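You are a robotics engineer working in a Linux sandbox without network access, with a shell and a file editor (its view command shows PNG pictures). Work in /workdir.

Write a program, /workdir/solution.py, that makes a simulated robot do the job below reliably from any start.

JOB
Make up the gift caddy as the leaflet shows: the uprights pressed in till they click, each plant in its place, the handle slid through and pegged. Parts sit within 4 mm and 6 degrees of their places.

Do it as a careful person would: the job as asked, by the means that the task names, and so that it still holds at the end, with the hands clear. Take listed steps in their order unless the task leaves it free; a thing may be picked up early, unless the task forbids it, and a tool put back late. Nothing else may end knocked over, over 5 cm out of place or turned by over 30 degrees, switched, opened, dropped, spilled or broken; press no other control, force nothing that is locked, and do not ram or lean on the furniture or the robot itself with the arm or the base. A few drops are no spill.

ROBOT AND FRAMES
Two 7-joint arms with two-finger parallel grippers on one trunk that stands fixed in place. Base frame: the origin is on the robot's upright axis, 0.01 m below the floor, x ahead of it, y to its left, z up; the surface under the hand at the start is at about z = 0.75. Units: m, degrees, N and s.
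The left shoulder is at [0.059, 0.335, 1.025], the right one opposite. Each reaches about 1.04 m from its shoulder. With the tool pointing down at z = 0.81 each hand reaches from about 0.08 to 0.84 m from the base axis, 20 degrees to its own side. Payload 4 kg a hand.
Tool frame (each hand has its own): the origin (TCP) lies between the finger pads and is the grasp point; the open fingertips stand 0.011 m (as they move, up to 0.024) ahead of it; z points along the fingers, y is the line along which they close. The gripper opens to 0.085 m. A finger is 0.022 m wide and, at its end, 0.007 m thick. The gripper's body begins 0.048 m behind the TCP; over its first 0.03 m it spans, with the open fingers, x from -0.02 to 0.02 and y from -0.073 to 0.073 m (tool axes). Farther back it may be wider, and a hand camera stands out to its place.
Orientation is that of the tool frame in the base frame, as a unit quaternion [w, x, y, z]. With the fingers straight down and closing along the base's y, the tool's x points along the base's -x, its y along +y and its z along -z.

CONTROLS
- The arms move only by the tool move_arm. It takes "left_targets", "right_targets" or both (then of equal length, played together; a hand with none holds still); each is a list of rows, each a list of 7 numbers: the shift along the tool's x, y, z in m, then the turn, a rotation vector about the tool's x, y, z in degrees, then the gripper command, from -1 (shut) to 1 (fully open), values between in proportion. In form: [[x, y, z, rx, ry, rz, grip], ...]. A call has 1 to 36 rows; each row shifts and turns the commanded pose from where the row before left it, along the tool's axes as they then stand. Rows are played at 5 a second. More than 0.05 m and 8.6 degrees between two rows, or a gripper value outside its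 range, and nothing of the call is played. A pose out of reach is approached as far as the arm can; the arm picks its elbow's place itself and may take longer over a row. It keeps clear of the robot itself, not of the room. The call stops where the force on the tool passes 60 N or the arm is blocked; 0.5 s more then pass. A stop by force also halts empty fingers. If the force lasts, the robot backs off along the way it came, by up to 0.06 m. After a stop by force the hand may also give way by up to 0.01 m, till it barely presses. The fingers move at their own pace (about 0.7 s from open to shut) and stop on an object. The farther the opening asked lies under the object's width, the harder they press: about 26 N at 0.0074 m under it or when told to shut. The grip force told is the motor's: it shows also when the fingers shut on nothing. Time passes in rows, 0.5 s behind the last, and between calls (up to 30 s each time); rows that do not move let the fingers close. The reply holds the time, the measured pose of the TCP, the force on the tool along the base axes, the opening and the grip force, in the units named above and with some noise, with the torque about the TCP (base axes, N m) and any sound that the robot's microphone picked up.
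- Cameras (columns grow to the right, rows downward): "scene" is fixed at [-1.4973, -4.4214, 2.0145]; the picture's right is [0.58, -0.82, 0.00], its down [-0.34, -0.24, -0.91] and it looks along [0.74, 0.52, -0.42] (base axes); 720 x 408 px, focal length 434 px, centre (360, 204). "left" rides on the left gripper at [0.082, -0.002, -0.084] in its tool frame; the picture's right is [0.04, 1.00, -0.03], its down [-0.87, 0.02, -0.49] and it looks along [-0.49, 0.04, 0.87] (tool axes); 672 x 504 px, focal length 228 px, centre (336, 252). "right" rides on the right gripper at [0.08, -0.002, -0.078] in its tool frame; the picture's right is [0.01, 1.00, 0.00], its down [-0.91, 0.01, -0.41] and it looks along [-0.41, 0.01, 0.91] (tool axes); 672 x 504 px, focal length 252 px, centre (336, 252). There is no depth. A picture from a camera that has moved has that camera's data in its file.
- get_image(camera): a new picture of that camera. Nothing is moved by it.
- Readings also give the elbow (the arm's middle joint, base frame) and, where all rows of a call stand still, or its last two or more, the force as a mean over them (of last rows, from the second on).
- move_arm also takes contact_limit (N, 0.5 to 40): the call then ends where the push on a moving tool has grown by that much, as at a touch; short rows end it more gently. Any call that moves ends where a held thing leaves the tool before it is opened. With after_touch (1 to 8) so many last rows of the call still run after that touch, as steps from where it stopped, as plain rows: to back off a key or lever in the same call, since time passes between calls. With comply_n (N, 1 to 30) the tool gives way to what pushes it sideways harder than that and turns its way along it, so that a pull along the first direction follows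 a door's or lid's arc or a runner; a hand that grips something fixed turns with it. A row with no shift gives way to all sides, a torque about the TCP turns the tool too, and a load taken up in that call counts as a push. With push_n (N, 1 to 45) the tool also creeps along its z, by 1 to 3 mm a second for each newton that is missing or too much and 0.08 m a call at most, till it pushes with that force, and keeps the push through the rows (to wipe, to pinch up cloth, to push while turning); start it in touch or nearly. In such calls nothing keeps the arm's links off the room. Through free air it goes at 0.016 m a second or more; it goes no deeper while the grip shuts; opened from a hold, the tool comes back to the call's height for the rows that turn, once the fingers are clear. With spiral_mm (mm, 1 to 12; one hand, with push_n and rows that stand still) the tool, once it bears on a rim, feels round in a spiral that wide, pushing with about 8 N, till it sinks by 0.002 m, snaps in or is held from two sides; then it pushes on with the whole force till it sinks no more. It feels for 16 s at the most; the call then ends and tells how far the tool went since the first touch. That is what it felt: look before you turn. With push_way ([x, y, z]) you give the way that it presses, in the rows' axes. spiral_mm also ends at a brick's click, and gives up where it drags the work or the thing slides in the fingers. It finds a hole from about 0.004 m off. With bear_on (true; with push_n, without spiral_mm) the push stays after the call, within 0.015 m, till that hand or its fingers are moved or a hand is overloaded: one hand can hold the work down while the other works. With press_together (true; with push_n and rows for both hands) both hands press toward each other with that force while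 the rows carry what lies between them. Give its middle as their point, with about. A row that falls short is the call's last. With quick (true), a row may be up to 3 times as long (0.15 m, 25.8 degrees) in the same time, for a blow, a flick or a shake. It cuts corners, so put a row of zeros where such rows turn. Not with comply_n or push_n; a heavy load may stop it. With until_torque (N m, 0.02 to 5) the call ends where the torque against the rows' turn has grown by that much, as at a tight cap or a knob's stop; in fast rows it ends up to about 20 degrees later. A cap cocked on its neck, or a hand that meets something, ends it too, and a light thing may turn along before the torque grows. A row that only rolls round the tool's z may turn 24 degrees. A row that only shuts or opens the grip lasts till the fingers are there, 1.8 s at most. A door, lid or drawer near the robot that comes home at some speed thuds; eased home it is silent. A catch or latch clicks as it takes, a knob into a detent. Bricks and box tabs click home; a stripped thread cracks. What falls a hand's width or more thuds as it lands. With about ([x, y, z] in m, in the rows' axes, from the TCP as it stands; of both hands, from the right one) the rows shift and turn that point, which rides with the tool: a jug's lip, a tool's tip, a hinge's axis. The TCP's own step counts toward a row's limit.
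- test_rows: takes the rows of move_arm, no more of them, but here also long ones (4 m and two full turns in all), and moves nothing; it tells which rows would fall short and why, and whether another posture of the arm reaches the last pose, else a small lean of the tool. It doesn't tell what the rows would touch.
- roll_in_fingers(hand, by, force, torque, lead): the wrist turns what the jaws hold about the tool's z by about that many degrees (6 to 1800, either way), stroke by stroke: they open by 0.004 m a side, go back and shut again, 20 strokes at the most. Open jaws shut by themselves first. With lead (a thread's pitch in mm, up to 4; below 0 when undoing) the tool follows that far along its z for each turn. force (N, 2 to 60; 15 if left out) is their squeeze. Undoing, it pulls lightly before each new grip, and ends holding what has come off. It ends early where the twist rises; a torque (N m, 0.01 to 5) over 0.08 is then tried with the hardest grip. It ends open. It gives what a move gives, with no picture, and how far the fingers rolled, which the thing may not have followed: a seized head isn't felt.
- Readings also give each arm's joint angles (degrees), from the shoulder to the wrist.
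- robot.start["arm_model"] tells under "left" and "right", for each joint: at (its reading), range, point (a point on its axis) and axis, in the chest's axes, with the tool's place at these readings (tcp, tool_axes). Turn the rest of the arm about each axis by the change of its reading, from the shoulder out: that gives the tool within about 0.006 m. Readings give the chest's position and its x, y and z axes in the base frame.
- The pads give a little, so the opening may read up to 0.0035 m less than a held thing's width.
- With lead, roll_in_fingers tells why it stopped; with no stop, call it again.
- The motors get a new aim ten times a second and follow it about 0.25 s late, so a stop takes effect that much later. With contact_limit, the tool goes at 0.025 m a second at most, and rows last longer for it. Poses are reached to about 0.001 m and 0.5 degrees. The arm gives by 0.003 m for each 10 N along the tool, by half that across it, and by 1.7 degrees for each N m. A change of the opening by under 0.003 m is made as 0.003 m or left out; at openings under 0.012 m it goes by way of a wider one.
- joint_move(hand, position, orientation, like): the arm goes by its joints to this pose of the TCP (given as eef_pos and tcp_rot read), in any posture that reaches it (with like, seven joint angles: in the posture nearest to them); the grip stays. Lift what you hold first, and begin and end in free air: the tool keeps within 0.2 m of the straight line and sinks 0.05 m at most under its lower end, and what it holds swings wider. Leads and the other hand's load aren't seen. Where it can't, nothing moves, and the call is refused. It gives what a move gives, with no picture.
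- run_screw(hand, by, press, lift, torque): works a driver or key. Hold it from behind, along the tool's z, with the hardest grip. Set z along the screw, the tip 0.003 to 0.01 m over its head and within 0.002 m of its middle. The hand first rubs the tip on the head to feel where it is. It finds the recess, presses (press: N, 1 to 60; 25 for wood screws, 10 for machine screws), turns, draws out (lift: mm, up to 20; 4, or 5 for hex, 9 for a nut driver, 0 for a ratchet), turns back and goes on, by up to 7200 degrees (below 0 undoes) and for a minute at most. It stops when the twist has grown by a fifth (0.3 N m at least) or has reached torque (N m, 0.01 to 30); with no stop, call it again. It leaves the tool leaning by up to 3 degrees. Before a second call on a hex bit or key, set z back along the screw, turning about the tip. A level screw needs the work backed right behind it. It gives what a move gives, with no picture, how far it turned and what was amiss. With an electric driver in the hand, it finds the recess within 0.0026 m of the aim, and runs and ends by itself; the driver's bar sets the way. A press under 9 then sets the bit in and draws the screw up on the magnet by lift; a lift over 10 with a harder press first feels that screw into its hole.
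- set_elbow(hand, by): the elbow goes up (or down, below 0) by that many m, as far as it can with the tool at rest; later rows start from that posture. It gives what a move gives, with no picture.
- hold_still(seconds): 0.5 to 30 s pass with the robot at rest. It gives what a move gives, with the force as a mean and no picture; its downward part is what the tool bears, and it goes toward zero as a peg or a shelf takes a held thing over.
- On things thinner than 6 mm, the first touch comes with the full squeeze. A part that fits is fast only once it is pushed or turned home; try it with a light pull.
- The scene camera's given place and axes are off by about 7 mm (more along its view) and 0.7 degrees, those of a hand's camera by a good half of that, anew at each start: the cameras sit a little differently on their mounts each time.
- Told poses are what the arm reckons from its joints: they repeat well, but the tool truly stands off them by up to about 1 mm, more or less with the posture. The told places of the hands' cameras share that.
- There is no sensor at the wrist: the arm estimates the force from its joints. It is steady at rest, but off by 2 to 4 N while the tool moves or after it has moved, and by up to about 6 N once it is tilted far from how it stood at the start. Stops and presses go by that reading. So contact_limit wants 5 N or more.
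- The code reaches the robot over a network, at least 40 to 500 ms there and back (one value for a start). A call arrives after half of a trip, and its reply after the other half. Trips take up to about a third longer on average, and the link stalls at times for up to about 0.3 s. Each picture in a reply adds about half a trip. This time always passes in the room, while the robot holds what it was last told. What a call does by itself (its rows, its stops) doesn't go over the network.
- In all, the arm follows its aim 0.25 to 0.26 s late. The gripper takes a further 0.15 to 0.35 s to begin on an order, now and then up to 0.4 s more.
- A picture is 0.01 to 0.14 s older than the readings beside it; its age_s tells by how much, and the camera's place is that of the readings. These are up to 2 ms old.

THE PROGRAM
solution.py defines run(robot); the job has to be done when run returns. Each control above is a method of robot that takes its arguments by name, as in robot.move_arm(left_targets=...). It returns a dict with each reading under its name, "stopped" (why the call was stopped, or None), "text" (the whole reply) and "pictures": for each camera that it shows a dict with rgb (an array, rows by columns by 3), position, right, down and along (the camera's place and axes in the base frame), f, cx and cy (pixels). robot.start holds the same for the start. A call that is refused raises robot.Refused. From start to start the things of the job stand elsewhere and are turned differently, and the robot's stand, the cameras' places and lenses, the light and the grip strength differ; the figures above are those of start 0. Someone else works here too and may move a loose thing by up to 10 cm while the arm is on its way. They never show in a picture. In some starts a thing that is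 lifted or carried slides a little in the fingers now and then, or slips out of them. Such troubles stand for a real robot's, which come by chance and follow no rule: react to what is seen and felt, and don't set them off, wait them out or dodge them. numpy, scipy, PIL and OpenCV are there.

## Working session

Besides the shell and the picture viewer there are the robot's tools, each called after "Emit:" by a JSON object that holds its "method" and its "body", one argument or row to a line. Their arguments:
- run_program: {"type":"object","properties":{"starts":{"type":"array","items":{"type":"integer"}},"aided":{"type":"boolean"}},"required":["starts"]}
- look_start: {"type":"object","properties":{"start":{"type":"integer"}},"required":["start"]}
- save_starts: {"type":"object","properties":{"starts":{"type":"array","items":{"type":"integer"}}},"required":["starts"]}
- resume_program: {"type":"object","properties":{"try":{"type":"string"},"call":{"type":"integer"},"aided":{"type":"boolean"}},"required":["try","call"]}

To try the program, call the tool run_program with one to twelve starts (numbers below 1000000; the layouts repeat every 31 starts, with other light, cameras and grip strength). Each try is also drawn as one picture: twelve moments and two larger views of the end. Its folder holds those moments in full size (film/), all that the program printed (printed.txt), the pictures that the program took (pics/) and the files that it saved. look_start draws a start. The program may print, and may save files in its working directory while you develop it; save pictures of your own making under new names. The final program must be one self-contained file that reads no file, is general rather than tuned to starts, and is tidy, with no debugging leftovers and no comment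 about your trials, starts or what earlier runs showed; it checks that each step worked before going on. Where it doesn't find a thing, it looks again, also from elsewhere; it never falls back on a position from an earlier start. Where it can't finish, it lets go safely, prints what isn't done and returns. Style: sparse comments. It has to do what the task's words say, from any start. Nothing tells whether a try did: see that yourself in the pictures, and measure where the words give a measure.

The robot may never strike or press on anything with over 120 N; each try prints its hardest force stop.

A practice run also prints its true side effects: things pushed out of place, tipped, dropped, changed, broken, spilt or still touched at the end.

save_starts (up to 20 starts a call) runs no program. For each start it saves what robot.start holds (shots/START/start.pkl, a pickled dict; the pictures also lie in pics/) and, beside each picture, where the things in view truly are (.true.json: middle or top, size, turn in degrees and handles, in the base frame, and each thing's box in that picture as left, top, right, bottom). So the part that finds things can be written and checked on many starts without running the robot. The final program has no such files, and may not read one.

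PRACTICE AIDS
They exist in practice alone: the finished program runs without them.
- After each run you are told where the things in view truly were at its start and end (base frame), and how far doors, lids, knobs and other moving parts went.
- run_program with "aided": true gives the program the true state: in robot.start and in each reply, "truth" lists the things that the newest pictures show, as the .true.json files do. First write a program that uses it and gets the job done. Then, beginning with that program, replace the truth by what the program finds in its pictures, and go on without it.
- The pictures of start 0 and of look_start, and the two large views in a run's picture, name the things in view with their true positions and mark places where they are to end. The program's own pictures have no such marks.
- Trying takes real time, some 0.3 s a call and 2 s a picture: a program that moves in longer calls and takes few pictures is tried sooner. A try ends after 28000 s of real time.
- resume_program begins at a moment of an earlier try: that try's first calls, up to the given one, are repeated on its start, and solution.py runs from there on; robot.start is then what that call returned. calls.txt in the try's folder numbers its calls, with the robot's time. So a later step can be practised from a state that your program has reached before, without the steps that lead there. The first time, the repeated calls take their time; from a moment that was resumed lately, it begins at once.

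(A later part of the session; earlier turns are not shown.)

Emit:
{"method": "run_program", "body": {
  "starts": [203,212,214,240,241,242,243,244,245,246,247,248],
  "aided": true
}}

```text
start 203: the program ran to its end; ended at 1196 s after 631 calls; force stops 0; side effects: none; picture: runs/061_start203/film.png
truly, at the start (base frame, m): plant caddy middle [0.639, -0.117, 0.75], turned 3.0 degrees; mini heather middle [0.77, 0.221, 0.799], turned 45.0 degrees; mini cyclamen middle [0.472, 0.192, 0.788], turned 92.0 degrees; mini heather middle [0.537, 0.266, 0.796], turned -154.0 degrees; mini heather middle [0.553, 0.119, 0.796], turned -79.0 degrees; mini cyclamen middle [0.709, 0.07, 0.788], turned -52.0 degrees; mini heather middle [0.583, 0.025, 0.799], turned 138.0 degrees; handle peg middle [0.548, -0.415, 0.751], turned -66.0 degrees; handle peg middle [0.644, -0.54, 0.751], turned 154.0 degrees; handle bar middle [0.447, -0.195, 0.74], turned -90.0 degrees; handle upright middle [0.703, -0.349, 0.827], turned 82.0 degrees; handle upright middle [0.694, -0.412, 0.827], turned 82.0 degrees; parts holder middle [0.693, -0.422, 0.743], turned -98.0 degrees
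truly, at the end (base frame, m): plant caddy middle [0.64, -0.117, 0.75], turned 3.0 degrees; mini heather middle [0.705, -0.071, 0.804], turned 33.0 degrees; mini cyclamen middle [0.641, -0.16, 0.794], turned 50.0 degrees; mini heather middle [0.572, -0.077, 0.802], turned -179.0 degrees; mini heather middle [0.709, -0.157, 0.802], turned -91.0 degrees; mini cyclamen middle [0.638, -0.075, 0.794], turned -63.0 degrees; mini heather middle [0.575, -0.164, 0.804], turned -175.0 degrees; handle peg middle [0.509, -0.124, 0.897], turned -33.0 degrees; handle bar middle [0.64, -0.117, 0.892], turned 3.0 degrees; handle upright middle [0.751, -0.112, 0.829], turned 3.0 degrees; handle upright middle [0.529, -0.123, 0.829], turned -177.0 degrees; baby pumpkin middle [0.518, 0.713, 0.749], turned 66.0 degrees
truly, parts that move: card punnet right inner wall turns from 90 (shut) to 0 (open) degrees: -0 at the start, -0 to -0 on the way, -0 at the end; card punnet right front ear turns from 90 (shut) to 0 (open) degrees: 0 at the start, 0 to 0 on the way, 0 at the end; card punnet right wall top turns from 90 (shut) to 0 (open) degrees: -0 at the start, -0 to -0 on the way, -0 at the end
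Setback: the upright slipped out of the fingers
The gift caddy is made up.

start 212: the program ran to its end; ended at 1875 s after 894 calls; force stops 0; side effects: none; picture: runs/061_start212/film.png
truly, at the start (base frame, m): plant caddy middle [0.669, -0.233, 0.761], turned -96.0 degrees; mini heather middle [0.57, 0.067, 0.81], turned 70.0 degrees; mini cyclamen middle [0.487, -0.12, 0.8], turned -22.0 degrees; mini heather middle [0.654, 0.098, 0.807], turned -28.0 degrees; mini heather middle [0.646, 0.226, 0.807], turned 4.0 degrees; mini cyclamen middle [0.522, 0.233, 0.8], turned 23.0 degrees; mini heather middle [0.715, -0.036, 0.81], turned 135.0 degrees; handle peg middle [0.387, -0.419, 0.763], turned 166.0 degrees; handle peg middle [0.461, -0.269, 0.763], turned -38.0 degrees; handle bar middle [0.425, -0.184, 0.751], turned -88.0 degrees; handle upright middle [0.697, -0.497, 0.839], turned 30.0 degrees; handle upright middle [0.64, -0.529, 0.839], turned 30.0 degrees; parts holder middle [0.632, -0.534, 0.754], turned -150.0 degrees
truly, at the end (base frame, m): plant caddy middle [0.67, -0.233, 0.761], turned -96.0 degrees; mini cyclamen middle [0.626, -0.229, 0.806], turned -69.0 degrees; mini heather middle [0.618, -0.295, 0.813], turned -94.0 degrees; mini heather middle [0.72, -0.17, 0.813], turned 14.0 degrees; mini cyclamen middle [0.712, -0.238, 0.806], turned 1.0 degrees; mini heather middle [0.632, -0.162, 0.816], turned 161.0 degrees; handle peg middle [0.684, -0.101, 0.909], turned 129.0 degrees; handle bar middle [0.669, -0.232, 0.905], turned -96.0 degrees; handle upright middle [0.682, -0.122, 0.841], turned 84.0 degrees; handle upright middle [0.657, -0.345, 0.841], turned 84.0 degrees; card punnet right front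 ear middle [0.531, 0.763, 0.743], turned to 0.0 degrees (shut 90.0, open 0.0)
truly, parts that move: card punnet right inner wall turns from 90 (shut) to 0 (open) degrees: -0 at the start, -0 to -0 on the way, -0 at the end; card punnet right front ear turns from 90 (shut) to 0 (open) degrees: 0 at the start, 0 to 0 on the way, 0 at the end; card punnet right wall top turns from 90 (shut) to 0 (open) degrees: -0 at the start, -0 to -0 on the way, -0 at the end; card punnet right outer wall turns from 90 (shut) to 0 (open) degrees: 0 at the start, 0 to 0 on the way, 0 at the end
Setback: the red cyclamen slipped out of the fingers
Setback: the peg slipped out of the fingers
The gift caddy is made up.

start 214: the program ran to its end; ended at 970 s after 532 calls; force stops 0; side effects: none; picture: runs/061_start214/film.png
truly, at the start (base frame, m): plant caddy middle [0.709, -0.257, 0.76], turned -96.0 degrees; mini heather middle [0.731, 0.008, 0.812], turned -3.0 degrees; mini cyclamen middle [0.498, 0.041, 0.801], turned -101.0 degrees; mini heather middle [0.585, -0.076, 0.809], turned -40.0 degrees; mini heather middle [0.514, 0.154, 0.809], turned -68.0 degrees; mini cyclamen middle [0.57, 0.022, 0.801], turned -58.0 degrees; mini heather middle [0.67, 0.13, 0.812], turned -20.0 degrees; handle peg middle [0.452, -0.352, 0.761], turned 159.0 degrees; handle peg middle [0.692, -0.728, 0.761], turned 11.0 degrees; handle bar middle [0.552, -0.303, 0.749], turned -87.0 degrees; handle upright middle [0.609, -0.495, 0.842], turned 113.0 degrees; handle upright middle [0.636, -0.558, 0.842], turned 113.0 degrees; parts holder middle [0.641, -0.568, 0.752], turned -67.0 degrees
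truly, at the end (base frame, m): plant caddy middle [0.709, -0.258, 0.76], turned -96.0 degrees; mini heather middle [0.749, -0.334, 0.818], turned -68.0 degrees; mini cyclamen middle [0.756, -0.262, 0.807], turned -121.0 degrees; mini heather middle [0.764, -0.192, 0.815], turned -76.0 degrees; mini heather middle [0.655, -0.326, 0.815], turned -134.0 degrees; mini cyclamen middle [0.661, -0.254, 0.807], turned -79.0 degrees; mini heather middle [0.671, -0.183, 0.818], turned -41.0 degrees; handle peg middle [0.724, -0.116, 0.918], turned 81.0 degrees; handle bar middle [0.71, -0.257, 0.913], turned -96.0 degrees; handle upright middle [0.698, -0.377, 0.844], turned 84.0 degrees; handle upright middle [0.721, -0.138, 0.844], turned 85.0 degrees
truly, parts that move: card punnet right front ear turns from 90 (shut) to 0 (open) degrees: 0 at the start, 0 to 0 on the way, 0 at the end; card punnet right inner wall turns from 90 (shut) to 0 (open) degrees: -0 at the start, -0 to -0 on the way, -0 at the end; card punnet right wall top turns from 90 (shut) to 0 (open) degrees: -0 at the start, -0 to -0 on the way, -0 at the end
The gift caddy is made up.

start 240: the program ran to its end; ended at 1227 s after 676 calls; force stops 0; side effects: none; picture: runs/061_start240/film.png
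truly, at the start (base frame, m): plant caddy middle [0.629, -0.107, 0.753], turned -97.0 degrees; mini heather middle [0.549, 0.205, 0.805], turned 97.0 degrees; mini cyclamen middle [0.423, 0.117, 0.794], turned 172.0 degrees; mini heather middle [0.509, 0.096, 0.802], turned -103.0 degrees; mini heather middle [0.72, 0.237, 0.802], turned -81.0 degrees; mini cyclamen middle [0.582, 0.346, 0.794], turned 175.0 degrees; mini heather middle [0.622, 0.091, 0.805], turned 71.0 degrees; handle peg middle [0.497, -0.488, 0.754], turned -38.0 degrees; handle peg middle [0.511, -0.264, 0.754], turned -43.0 degrees; handle bar middle [0.434, -0.207, 0.742], turned -94.0 degrees; handle upright middle [0.587, -0.346, 0.836], turned 122.0 degrees; handle upright middle [0.623, -0.405, 0.836], turned 122.0 degrees; parts holder middle [0.629, -0.414, 0.745], turned -58.0 degrees
truly, at the end (base frame, m): plant caddy middle [0.629, -0.107, 0.753], turned -97.0 degrees; mini heather middle [0.665, -0.184, 0.812], turned -26.0 degrees; mini cyclamen middle [0.675, -0.114, 0.8], turned 135.0 degrees; mini heather middle [0.683, -0.041, 0.809], turned -150.0 degrees; mini heather middle [0.575, -0.173, 0.809], turned -123.0 degrees; mini cyclamen middle [0.584, -0.102, 0.8], turned 113.0 degrees; mini heather middle [0.592, -0.03, 0.812], turned 101.0 degrees; handle peg middle [0.611, -0.248, 0.911], turned -15.0 degrees; handle peg middle [0.645, 0.032, 0.911], turned -50.0 degrees; handle bar middle [0.628, -0.108, 0.906], turned -97.0 degrees; handle upright middle [0.615, -0.226, 0.838], turned 83.0 degrees; handle upright middle [0.644, 0.012, 0.838], turned 83.0 degrees; baby pumpkin middle [0.491, 0.748, 0.75], turned 60.0 degrees; corner cap middle [0.483, -1.004,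 0.847], turned -91.0 degrees
truly, parts that move: card punnet right front ear turns from 90 (shut) to 0 (open) degrees: 0 at the start, 0 to 0 on the way, 0 at the end; card punnet right inner wall turns from 90 (shut) to 0 (open) degrees: -0 at the start, -0 to -0 on the way, -0 at the end; card punnet right wall top turns from 90 (shut) to 0 (open) degrees: -0 at the start, -0 to -0 on the way, -0 at the end
Setback: the purple heather slipped out of the fingers
Setback: the purple heather slipped out of the fingers
Setback: the red cyclamen slipped out of the fingers
The gift caddy is made up.

start 241: the program ran to its end; ended at 1080 s after 499 calls; force stops 0; side effects: none; picture: runs/061_start241/film.png
truly, at the start (base frame, m): plant caddy middle [0.649, -0.201, 0.749], turned 87.0 degrees; mini heather middle [0.687, 0.216, 0.796], turned -120.0 degrees; mini cyclamen middle [0.48, 0.106, 0.786], turned 47.0 degrees; mini heather middle [0.72, 0.025, 0.793], turned 179.0 degrees; mini heather middle [0.587, 0.182, 0.793], turned 179.0 degrees; mini cyclamen middle [0.568, 0.045, 0.786], turned -35.0 degrees; mini heather middle [0.516, 0.192, 0.796], turned -176.0 degrees; handle peg middle [0.784, -0.391, 0.751], turned 99.0 degrees; handle peg middle [0.479, -0.37, 0.751], turned -57.0 degrees; handle bar middle [0.475, -0.165, 0.74], turned -118.0 degrees; handle upright middle [0.563, -0.384, 0.823], turned 97.0 degrees; handle upright middle [0.57, -0.444, 0.823], turned 96.0 degrees; parts holder middle [0.571, -0.454, 0.743], turned -84.0 degrees
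truly, at the end (base frame, m): plant caddy middle [0.649, -0.203, 0.749], turned 87.0 degrees; mini heather middle [0.612, -0.135, 0.801], turned -108.0 degrees; mini cyclamen middle [0.607, -0.2, 0.791], turned -1.0 degrees; mini heather middle [0.693, -0.141, 0.799], turned -143.0 degrees; mini heather middle [0.604, -0.263, 0.799], turned 129.0 degrees; mini cyclamen middle [0.691, -0.204, 0.791], turned -51.0 degrees; mini heather middle [0.688, -0.268, 0.801], turned 76.0 degrees; handle peg middle [0.656, -0.079, 0.889], turned 1.0 degrees; handle bar middle [0.649, -0.203, 0.885], turned -93.0 degrees; handle upright middle [0.655, -0.097, 0.825], turned 87.0 degrees; handle upright middle [0.643, -0.309, 0.825], turned 87.0 degrees; corner cap middle [0.393, -1.053, 0.854], turned -97.0 degrees; baby pumpkin middle [0.538, 0.656, 0.749], turned 54.0 degrees
truly, parts that move: card punnet right inner wall turns from 90 (shut) to 0 (open) degrees: -0 at the start, -0 to -0 on the way, -0 at the end; card punnet right wall top turns from 90 (shut) to 0 (open) degrees: -0 at the start, -0 to -0 on the way, -0 at the end
The gift caddy is made up.

start 242: the program ran to its end; ended at 1377 s after 703 calls; force stops 0; side effects: none; picture: runs/061_start242/film.png
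truly, at the start (base frame, m): plant caddy middle [0.721, -0.22, 0.762], turned 99.0 degrees; mini heather middle [0.592, 0.166, 0.814], turned 179.0 degrees; mini cyclamen middle [0.6, 0.077, 0.802], turned -20.0 degrees; mini heather middle [0.586, -0.02, 0.811], turned 124.0 degrees; mini heather middle [0.766, 0.068, 0.811], turned -128.0 degrees; mini cyclamen middle [0.757, 0.173, 0.802], turned 150.0 degrees; mini heather middle [0.595, 0.253, 0.814], turned -64.0 degrees; handle peg middle [0.533, -0.571, 0.764], turned -172.0 degrees; handle peg middle [0.504, -0.315, 0.764], turned 83.0 degrees; handle bar middle [0.477, -0.151, 0.752], turned -96.0 degrees; handle upright middle [0.698, -0.438, 0.843], turned 88.0 degrees; handle upright middle [0.695, -0.506, 0.843], turned 88.0 degrees
truly, at the end (base frame, m): plant caddy middle [0.721, -0.22, 0.762], turned 99.0 degrees; mini heather middle [0.779, -0.283, 0.82], turned 84.0 degrees; mini cyclamen middle [0.767, -0.212, 0.809], turned -55.0 degrees; mini heather middle [0.755, -0.143, 0.817], turned 102.0 degrees; mini heather middle [0.688, -0.298, 0.817], turned -179.0 degrees; mini cyclamen middle [0.676, -0.228, 0.809], turned 102.0 degrees; mini heather middle [0.663, -0.158, 0.82], turned -80.0 degrees; handle peg middle [0.743, -0.356, 0.918], turned -118.0 degrees; handle peg middle [0.699, -0.082, 0.918], turned 108.0 degrees; handle bar middle [0.721, -0.219, 0.913], turned -81.0 degrees; handle upright middle [0.74, -0.336, 0.846], turned 99.0 degrees; handle upright middle [0.703, -0.103, 0.846], turned 99.0 degrees
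truly, parts that move: card punnet right front ear turns from 90 (shut) to 0 (open) degrees: 0 at the start, 0 to 0 on the way, 0 at the end; card punnet right inner wall turns from 90 (shut) to 0 (open) degrees: -0 at the start, -0 to -0 on the way, -0 at the end; card punnet right wall top turns from 90 (shut) to 0 (open) degrees: -0 at the start, -0 to -0 on the way, -0 at the end; card punnet right outer wall turns from 90 (shut) to 0 (open) degrees: 0 at the start, 0 to 0 on the way, 0 at the end
Setback: the red cyclamen didn't hold
The gift caddy is made up.

start 243: the program ran to its end; ended at 1089 s after 568 calls; force stops 0; side effects: none; picture: runs/061_start243/film.png
truly, at the start (base frame, m): plant caddy middle [0.669, -0.233, 0.761], turned -96.0 degrees; mini heather middle [0.57, 0.067, 0.81], turned 70.0 degrees; mini cyclamen middle [0.487, -0.12, 0.8], turned -22.0 degrees; mini heather middle [0.654, 0.098, 0.807], turned -28.0 degrees; mini heather middle [0.646, 0.226, 0.807], turned 4.0 degrees; mini cyclamen middle [0.522, 0.233, 0.8], turned 23.0 degrees; mini heather middle [0.715, -0.036, 0.81], turned 135.0 degrees; handle peg middle [0.387, -0.419, 0.763], turned 166.0 degrees; handle peg middle [0.461, -0.269, 0.763], turned -38.0 degrees; handle bar middle [0.425, -0.184, 0.751], turned -88.0 degrees; handle upright middle [0.697, -0.497, 0.839], turned 30.0 degrees; handle upright middle [0.64, -0.529, 0.839], turned 30.0 degrees; parts holder middle [0.632, -0.534, 0.754], turned -150.0 degrees
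truly, at the end (base frame, m): plant caddy middle [0.669, -0.233, 0.761], turned -96.0 degrees; mini heather middle [0.706, -0.305, 0.816], turned 19.0 degrees; mini cyclamen middle [0.712, -0.238, 0.806], turned -74.0 degrees; mini heather middle [0.618, -0.294, 0.813], turned -95.0 degrees; mini heather middle [0.72, -0.17, 0.813], turned 13.0 degrees; mini cyclamen middle [0.624, -0.229, 0.806], turned -16.0 degrees; mini heather middle [0.632, -0.163, 0.816], turned 145.0 degrees; handle peg middle [0.654, -0.364, 0.909], turned 130.0 degrees; handle peg middle [0.683, -0.102, 0.909], turned -59.0 degrees; handle bar middle [0.669, -0.233, 0.905], turned -96.0 degrees; handle upright middle [0.681, -0.122, 0.841], turned 84.0 degrees; handle upright middle [0.656, -0.345, 0.841], turned 84.0 degrees; card punnet right front ear middle [0.531, 0.763, 0.743], turned to 0.0 degrees (shut 90.0, open 0.0)
truly, parts that move: card punnet right inner wall turns from 90 (shut) to 0 (open) degrees: -0 at the start, -0 to -0 on the way, -0 at the end; card punnet right wall top turns from 90 (shut) to 0 (open) degrees: -0 at the start, -0 to -0 on the way, -0 at the end; card punnet right front ear turns from 90 (shut) to 0 (open) degrees: 0 at the start, 0 to 0 on the way, 0 at the end; card punnet back wall turns from 90 (shut) to 0 (open) degrees: -0 at the start, -0 to -0 on the way, -0 at the end
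Setback: the red cyclamen didn't hold
The gift caddy is made up.

start 244: the program ran to its end; ended at 899 s after 504 calls; force stops 0; side effects: none; picture: runs/061_start244/film.png
truly, at the start (base frame, m): plant caddy middle [0.708, -0.22, 0.769], turned 153.0 degrees; mini heather middle [0.677, 0.096, 0.819], turned -121.0 degrees; mini cyclamen middle [0.785, 0.195, 0.808], turned -79.0 degrees; mini heather middle [0.565, 0.114, 0.816], turned 101.0 degrees; mini heather middle [0.664, -0.027, 0.816], turned 79.0 degrees; mini cyclamen middle [0.623, 0.232, 0.808], turned 87.0 degrees; mini heather middle [0.543, 0.024, 0.819], turned 19.0 degrees; handle peg middle [0.865, -0.413, 0.77], turned 1.0 degrees; handle peg middle [0.52, -0.619, 0.77], turned -64.0 degrees; handle bar middle [0.515, -0.301, 0.758], turned -89.0 degrees; handle upright middle [0.647, -0.444, 0.848], turned 92.0 degrees; handle upright middle [0.649, -0.51, 0.848], turned 91.0 degrees; parts holder middle [0.649, -0.52, 0.761], turned -88.0 degrees
truly, at the end (base frame, m): plant caddy middle [0.708, -0.219, 0.769], turned 154.0 degrees; mini heather middle [0.791, -0.207, 0.825], turned -158.0 degrees; mini cyclamen middle [0.689, -0.258, 0.814], turned -135.0 degrees; mini heather middle [0.751, -0.29, 0.822], turned 66.0 degrees; mini heather middle [0.666, -0.146, 0.822], turned 128.0 degrees; mini cyclamen middle [0.728, -0.179, 0.814], turned 0.0 degrees; mini heather middle [0.625, -0.23, 0.825], turned 7.0 degrees; handle peg middle [0.586, -0.159, 0.921], turned -16.0 degrees; handle bar middle [0.708, -0.219, 0.916], turned -26.0 degrees; handle upright middle [0.812, -0.27, 0.851], turned 154.0 degrees; handle upright middle [0.605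, -0.168, 0.851], turned 154.0 degrees
truly, parts that move: card punnet right inner wall turns from 90 (shut) to 0 (open) degrees: -0 at the start, -0 to -0 on the way, -0 at the end; card punnet right wall top turns from 90 (shut) to 0 (open) degrees: -0 at the start, -0 to -0 on the way, -0 at the end; card punnet right front ear turns from 90 (shut) to 0 (open) degrees: 0 at the start, 0 to 0 on the way, 0 at the end; card punnet right outer wall turns from 90 (shut) to 0 (open) degrees: 0 at the start, 0 to 0 on the way, 0 at the end; card punnet right back ear turns from 90 (shut) to 0 (open) degrees: -0 at the start, -0 to -0 on the way, -0 at the end
The gift caddy is made up.

start 245: the program ran to its end; ended at 965 s after 527 calls; force stops 0; side effects: none; picture: runs/061_start245/film.png
truly, at the start (base frame, m): plant caddy middle [0.709, -0.258, 0.76], turned -96.0 degrees; mini heather middle [0.731, 0.008, 0.812], turned -3.0 degrees; mini cyclamen middle [0.498, 0.041, 0.801], turned -101.0 degrees; mini heather middle [0.585, -0.076, 0.809], turned -40.0 degrees; mini heather middle [0.514, 0.154, 0.809], turned -68.0 degrees; mini cyclamen middle [0.57, 0.021, 0.801], turned -58.0 degrees; mini heather middle [0.67, 0.13, 0.812], turned -20.0 degrees; handle peg middle [0.452, -0.353, 0.761], turned 159.0 degrees; handle peg middle [0.692, -0.729, 0.761], turned 11.0 degrees; handle bar middle [0.552, -0.303, 0.749], turned -87.0 degrees; handle upright middle [0.609, -0.495, 0.842], turned 113.0 degrees; handle upright middle [0.636, -0.559, 0.842], turned 113.0 degrees; parts holder middle [0.64, -0.568, 0.752], turned -67.0 degrees
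truly, at the end (base frame, m): plant caddy middle [0.709, -0.258, 0.76], turned -96.0 degrees; mini heather middle [0.749, -0.334, 0.818], turned -69.0 degrees; mini cyclamen middle [0.755, -0.262, 0.807], turned -122.0 degrees; mini heather middle [0.764, -0.191, 0.815], turned -76.0 degrees; mini heather middle [0.655, -0.326, 0.815], turned -135.0 degrees; mini cyclamen middle [0.662, -0.252, 0.807], turned -79.0 degrees; mini heather middle [0.671, -0.182, 0.818], turned -12.0 degrees; handle peg middle [0.723, -0.116, 0.918], turned 81.0 degrees; handle bar middle [0.709, -0.257, 0.913], turned -96.0 degrees; handle upright middle [0.697, -0.377, 0.844], turned 84.0 degrees; handle upright middle [0.721, -0.138, 0.844], turned 84.0 degrees
truly, parts that move: card punnet right front ear turns from 90 (shut) to 0 (open) degrees: 0 at the start, 0 to 0 on the way, 0 at the end; card punnet right inner wall turns from 90 (shut) to 0 (open) degrees: -0 at the start, -0 to -0 on the way, -0 at the end; card punnet right wall top turns from 90 (shut) to 0 (open) degrees: -0 at the start, -0 to -0 on the way, -0 at the end; card punnet right outer wall turns from 90 (shut) to 0 (open) degrees: 0 at the start, 0 to 0 on the way, 0 at the end; card punnet front wall turns from 90 (shut) to 0 (open) degrees: -0 at the start, -0 to -0 on the way, -0 at the end
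The gift caddy is made up.

start 246: the program ran to its end; ended at 865 s after 494 calls; force stops 0; side effects: none; picture: runs/061_start246/film.png
truly, at the start (base frame, m): plant caddy middle [0.602, 0.041, 0.761], turned -84.0 degrees; mini heather middle [0.668, 0.274, 0.81], turned 168.0 degrees; mini cyclamen middle [0.559, 0.326, 0.799], turned 62.0 degrees; mini heather middle [0.482, 0.37, 0.807], turned 163.0 degrees; mini heather middle [0.473, 0.268, 0.807], turned 12.0 degrees; mini cyclamen middle [0.564, 0.447, 0.799], turned -88.0 degrees; mini heather middle [0.386, 0.297, 0.81], turned -91.0 degrees; handle peg middle [0.756, -0.172, 0.763], turned 41.0 degrees; handle peg middle [0.457, -0.186, 0.763], turned 171.0 degrees; handle bar middle [0.468, -0.039, 0.751], turned 101.0 degrees; handle upright middle [0.634, -0.246, 0.838], turned 107.0 degrees; handle upright middle [0.653, -0.308, 0.838], turned 107.0 degrees; parts holder middle [0.656, -0.317, 0.754], turned -73.0 degrees; leaflet middle [0.84, 0.09, 0.869], turned -85.0 degrees
truly, at the end (base frame, m): plant caddy middle [0.602, 0.042, 0.761], turned -84.0 degrees; mini heather middle [0.654, -0.022, 0.816], turned 159.0 degrees; mini cyclamen middle [0.558, 0.039, 0.805], turned 36.0 degrees; mini heather middle [0.639, 0.113, 0.813], turned 109.0 degrees; mini heather middle [0.567, -0.03, 0.813], turned -44.0 degrees; mini cyclamen middle [0.644, 0.045, 0.805], turned -81.0 degrees; mini heather middle [0.551, 0.103, 0.816], turned -100.0 degrees; handle peg middle [0.615, -0.089, 0.908], turned 92.0 degrees; handle peg middle [0.588, 0.172, 0.908], turned -153.0 degrees; handle bar middle [0.602, 0.042, 0.904], turned -84.0 degrees; handle upright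 middle [0.614, -0.069, 0.84], turned 96.0 degrees; handle upright middle [0.59, 0.153, 0.84], turned 96.0 degrees; baby pumpkin middle [0.397, 0.735, 0.76], turned 43.0 degrees; card punnet right inner wall middle [0.453, 0.885, 0.743], turned to -0.0 degrees (shut 90.0, open 0.0); corner cap middle [0.598, -0.922, 0.857], turned -83.0 degrees
truly, parts that move: card punnet right inner wall turns from 90 (shut) to 0 (open) degrees: -0 at the start, -0 to -0 on the way, -0 at the end; card punnet right front ear turns from 90 (shut) to 0 (open) degrees: 0 at the start, 0 to 0 on the way, 0 at the end; card punnet right wall top turns from 90 (shut) to 0 (open) degrees: -0 at the start, -0 to -0 on the way, -0 at the end
The gift caddy is made up.

start 247: the program ran to its end; ended at 956 s after 520 calls; force stops 0; side effects: none; picture: runs/061_start247/film.png
truly, at the start (base frame, m): plant caddy middle [0.576, -0.034, 0.75], turned -90.0 degrees; mini heather middle [0.64, 0.339, 0.8], turned 53.0 degrees; mini cyclamen middle [0.374, 0.164, 0.789], turned -2.0 degrees; mini heather middle [0.53, 0.148, 0.797], turned -48.0 degrees; mini heather middle [0.42, 0.416, 0.797], turned -143.0 degrees; mini cyclamen middle [0.433, 0.279, 0.789], turned -4.0 degrees; mini heather middle [0.521, 0.272, 0.8], turned -103.0 degrees; handle peg middle [0.647, -0.198, 0.752], turned -74.0 degrees; handle peg middle [0.427, -0.149, 0.752], turned -10.0 degrees; handle bar middle [0.462, 0.049, 0.74], turned -92.0 degrees; handle upright middle [0.521, -0.305, 0.829], turned 104.0 degrees; handle upright middle [0.536, -0.369, 0.829], turned -75.0 degrees; parts holder middle [0.539, -0.378, 0.743], turned -76.0 degrees; baby pumpkin middle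 [0.582, 0.78, 0.752], turned -30.0 degrees
truly, at the end (base frame, m): plant caddy middle [0.576, -0.034, 0.75], turned -91.0 degrees; mini heather middle [0.621, -0.104, 0.806], turned 52.0 degrees; mini cyclamen middle [0.62, -0.034, 0.795], turned -33.0 degrees; mini heather middle [0.622, 0.034, 0.803], turned -47.0 degrees; mini heather middle [0.533, -0.102, 0.803], turned -98.0 degrees; mini cyclamen middle [0.532, -0.034, 0.795], turned -64.0 degrees; mini heather middle [0.534, 0.034, 0.806], turned -149.0 degrees; handle peg middle [0.577, 0.099, 0.9], turned 20.0 degrees; handle bar middle [0.576, -0.034, 0.896], turned -90.0 degrees; handle upright middle [0.577, 0.079, 0.831], turned 89.0 degrees; handle upright middle [0.575, -0.148, 0.831], turned -90.0 degrees; baby pumpkin middle [0.414, 0.8, 0.749], turned 19.0 degrees; corner cap middle [0.516, -0.945, 0.849], turned -87.0 degrees; card punnet right inner wall middle [0.482, 0.864, 0.732], turned to -0.0 degrees (shut 90.0, open 0.0)
truly, parts that move: card punnet right inner wall turns from 90 (shut) to 0 (open) degrees: -0 at the start, -0 to -0 on the way, -0 at the end; card punnet right front ear turns from 90 (shut) to 0 (open) degrees: 0 at the start, 0 to 0 on the way, 0 at the end
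The gift caddy is made up.

start 248: the program ran to its end; ended at 1539 s after 717 calls; force stops 0; side effects: none; picture: runs/061_start248/film.png
truly, at the start (base frame, m): plant caddy middle [0.673, -0.031, 0.771], turned 96.0 degrees; mini heather middle [0.742, 0.311, 0.822], turned 46.0 degrees; mini cyclamen middle [0.424, 0.185, 0.811], turned -143.0 degrees; mini heather middle [0.659, 0.146, 0.819], turned 153.0 degrees; mini heather middle [0.671, 0.461, 0.819], turned -86.0 degrees; mini cyclamen middle [0.532, 0.06, 0.811], turned 18.0 degrees; mini heather middle [0.499, 0.13, 0.822], turned 113.0 degrees; handle peg middle [0.45, -0.329, 0.772], turned -77.0 degrees; handle peg middle [0.806, -0.196, 0.772], turned 1.0 degrees; handle bar middle [0.445, -0.108, 0.76], turned -83.0 degrees; handle upright middle [0.621, -0.217, 0.851], turned 102.0 degrees; handle upright middle [0.634, -0.283, 0.851], turned 102.0 degrees; parts holder middle [0.637, -0.293, 0.763], turned -78.0 degrees
truly, at the end (base frame, m): plant caddy middle [0.673, -0.03, 0.771], turned 96.0 degrees; mini heather middle [0.726, -0.096, 0.828], turned 51.0 degrees; mini cyclamen middle [0.629, -0.036, 0.817], turned -167.0 degrees; mini heather middle [0.635, -0.104, 0.825], turned 143.0 degrees; mini heather middle [0.713, 0.045, 0.825], turned -102.0 degrees; mini cyclamen middle [0.72, -0.027, 0.817], turned -30.0 degrees; mini heather middle [0.62, 0.034, 0.828], turned 89.0 degrees; handle peg middle [0.66, 0.107, 0.925], turned -71.0 degrees; handle peg middle [0.686, -0.167, 0.925], turned 51.0 degrees; handle bar middle [0.673, -0.03, 0.92], turned -84.0 degrees; handle upright middle [0.685, -0.147, 0.853], turned 96.0 degrees; handle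 upright middle [0.661, 0.086, 0.853], turned 96.0 degrees; baby pumpkin middle [0.508, 0.74, 0.769], turned 117.0 degrees
truly, parts that move: card punnet right inner wall turns from 90 (shut) to 0 (open) degrees: -0 at the start, -0 to -0 on the way, -0 at the end; card punnet right front ear turns from 90 (shut) to 0 (open) degrees: 0 at the start, 0 to 0 on the way, 0 at the end
Setback: the handle slipped out of the fingers
Setback: the handle slipped out of the fingers
The gift caddy is made up.
```

```bash
cd /workdir/dev; timeout 500 python verify.py 061; python final.py; mkdir -p bak/final3 && cp p*.py ../solution.py bak/final3/; cd ..; python -c "import solution; print(solution.run)"; diff dev/bak/final2/solution.py solution.py | grep '^[<>]' | wc -l
```

```text
061_start203 pla xy1.3 z0.4 t0 | upr xy0.9 z1.1 t0 | bar xy0.0 z0.8 t0 | peg xy0.7 z0.6 t0
061_start212 pla xy1.8 z0.7 t0 | upr xy1.2 z1.1 t0 | bar xy1.4 z0.4 t0 | peg xy1.3 z1.3 t0
061_start214 pla xy1.9 z0.3 t0 | upr xy1.7 z0.4 t0 | bar xy1.4 z0.7 t0 | peg xy2.3 z0.9 t0
061_start240 pla xy1.6 z0.7 t0 | upr xy0.8 z0.4 t0 | bar xy1.4 z1.7 t0 | peg xy1.7 z1.9 t0
061_start241 pla xy2.3 z0.7 t0 | upr xy0.5 z1.6 t0 | bar xy0.0 z0.3 t0 | peg xy0.8 z0.9 t0
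061_start242 pla xy1.8 z0.3 t0 | upr xy1.1 z1.0 t0 | bar xy1.0 z1.0 t0 | peg xy1.4 z1.1 t0
061_start243 pla xy1.9 z0.7 t0 | upr xy1.2 z1.1 t0 | bar xy0.0 z0.4 t0 | peg xy1.3 z1.3 t0
061_start244 pla xy2.2 z0.4 t0 | upr xy1.2 z1.2 t0 | bar xy0.0 z1.3 t0 | peg xy0.5 z1.3 t0
061_start245 pla xy1.3 z0.3 t0 | upr xy0.9 z0.4 t0 | bar xy1.0 z0.7 t0 | peg xy1.7 z0.9 t0
061_start246 pla xy2.5 z0.5 t0 | upr xy0.4 z0.8 t0 | bar xy0.0 z0.4 t0 | peg xy0.8 z1.2 t0
061_start247 pla xy2.4 z0.3 t0 | upr xy1.2 z1.2 t0 | bar xy0.0 z0.0 t0 | peg xy1.4 z1.0 t0
061_start248 pla xy2.4 z0.3 t0 | upr xy0.8 z0.1 t0 | bar xy0.0 z1.4 t0 | peg xy1.4 z1.5 t0
once: ['__add__']
attrs never read: set()
2283 lines; long: []
[]
<function run at 0x7fae522bbc40>
76
```

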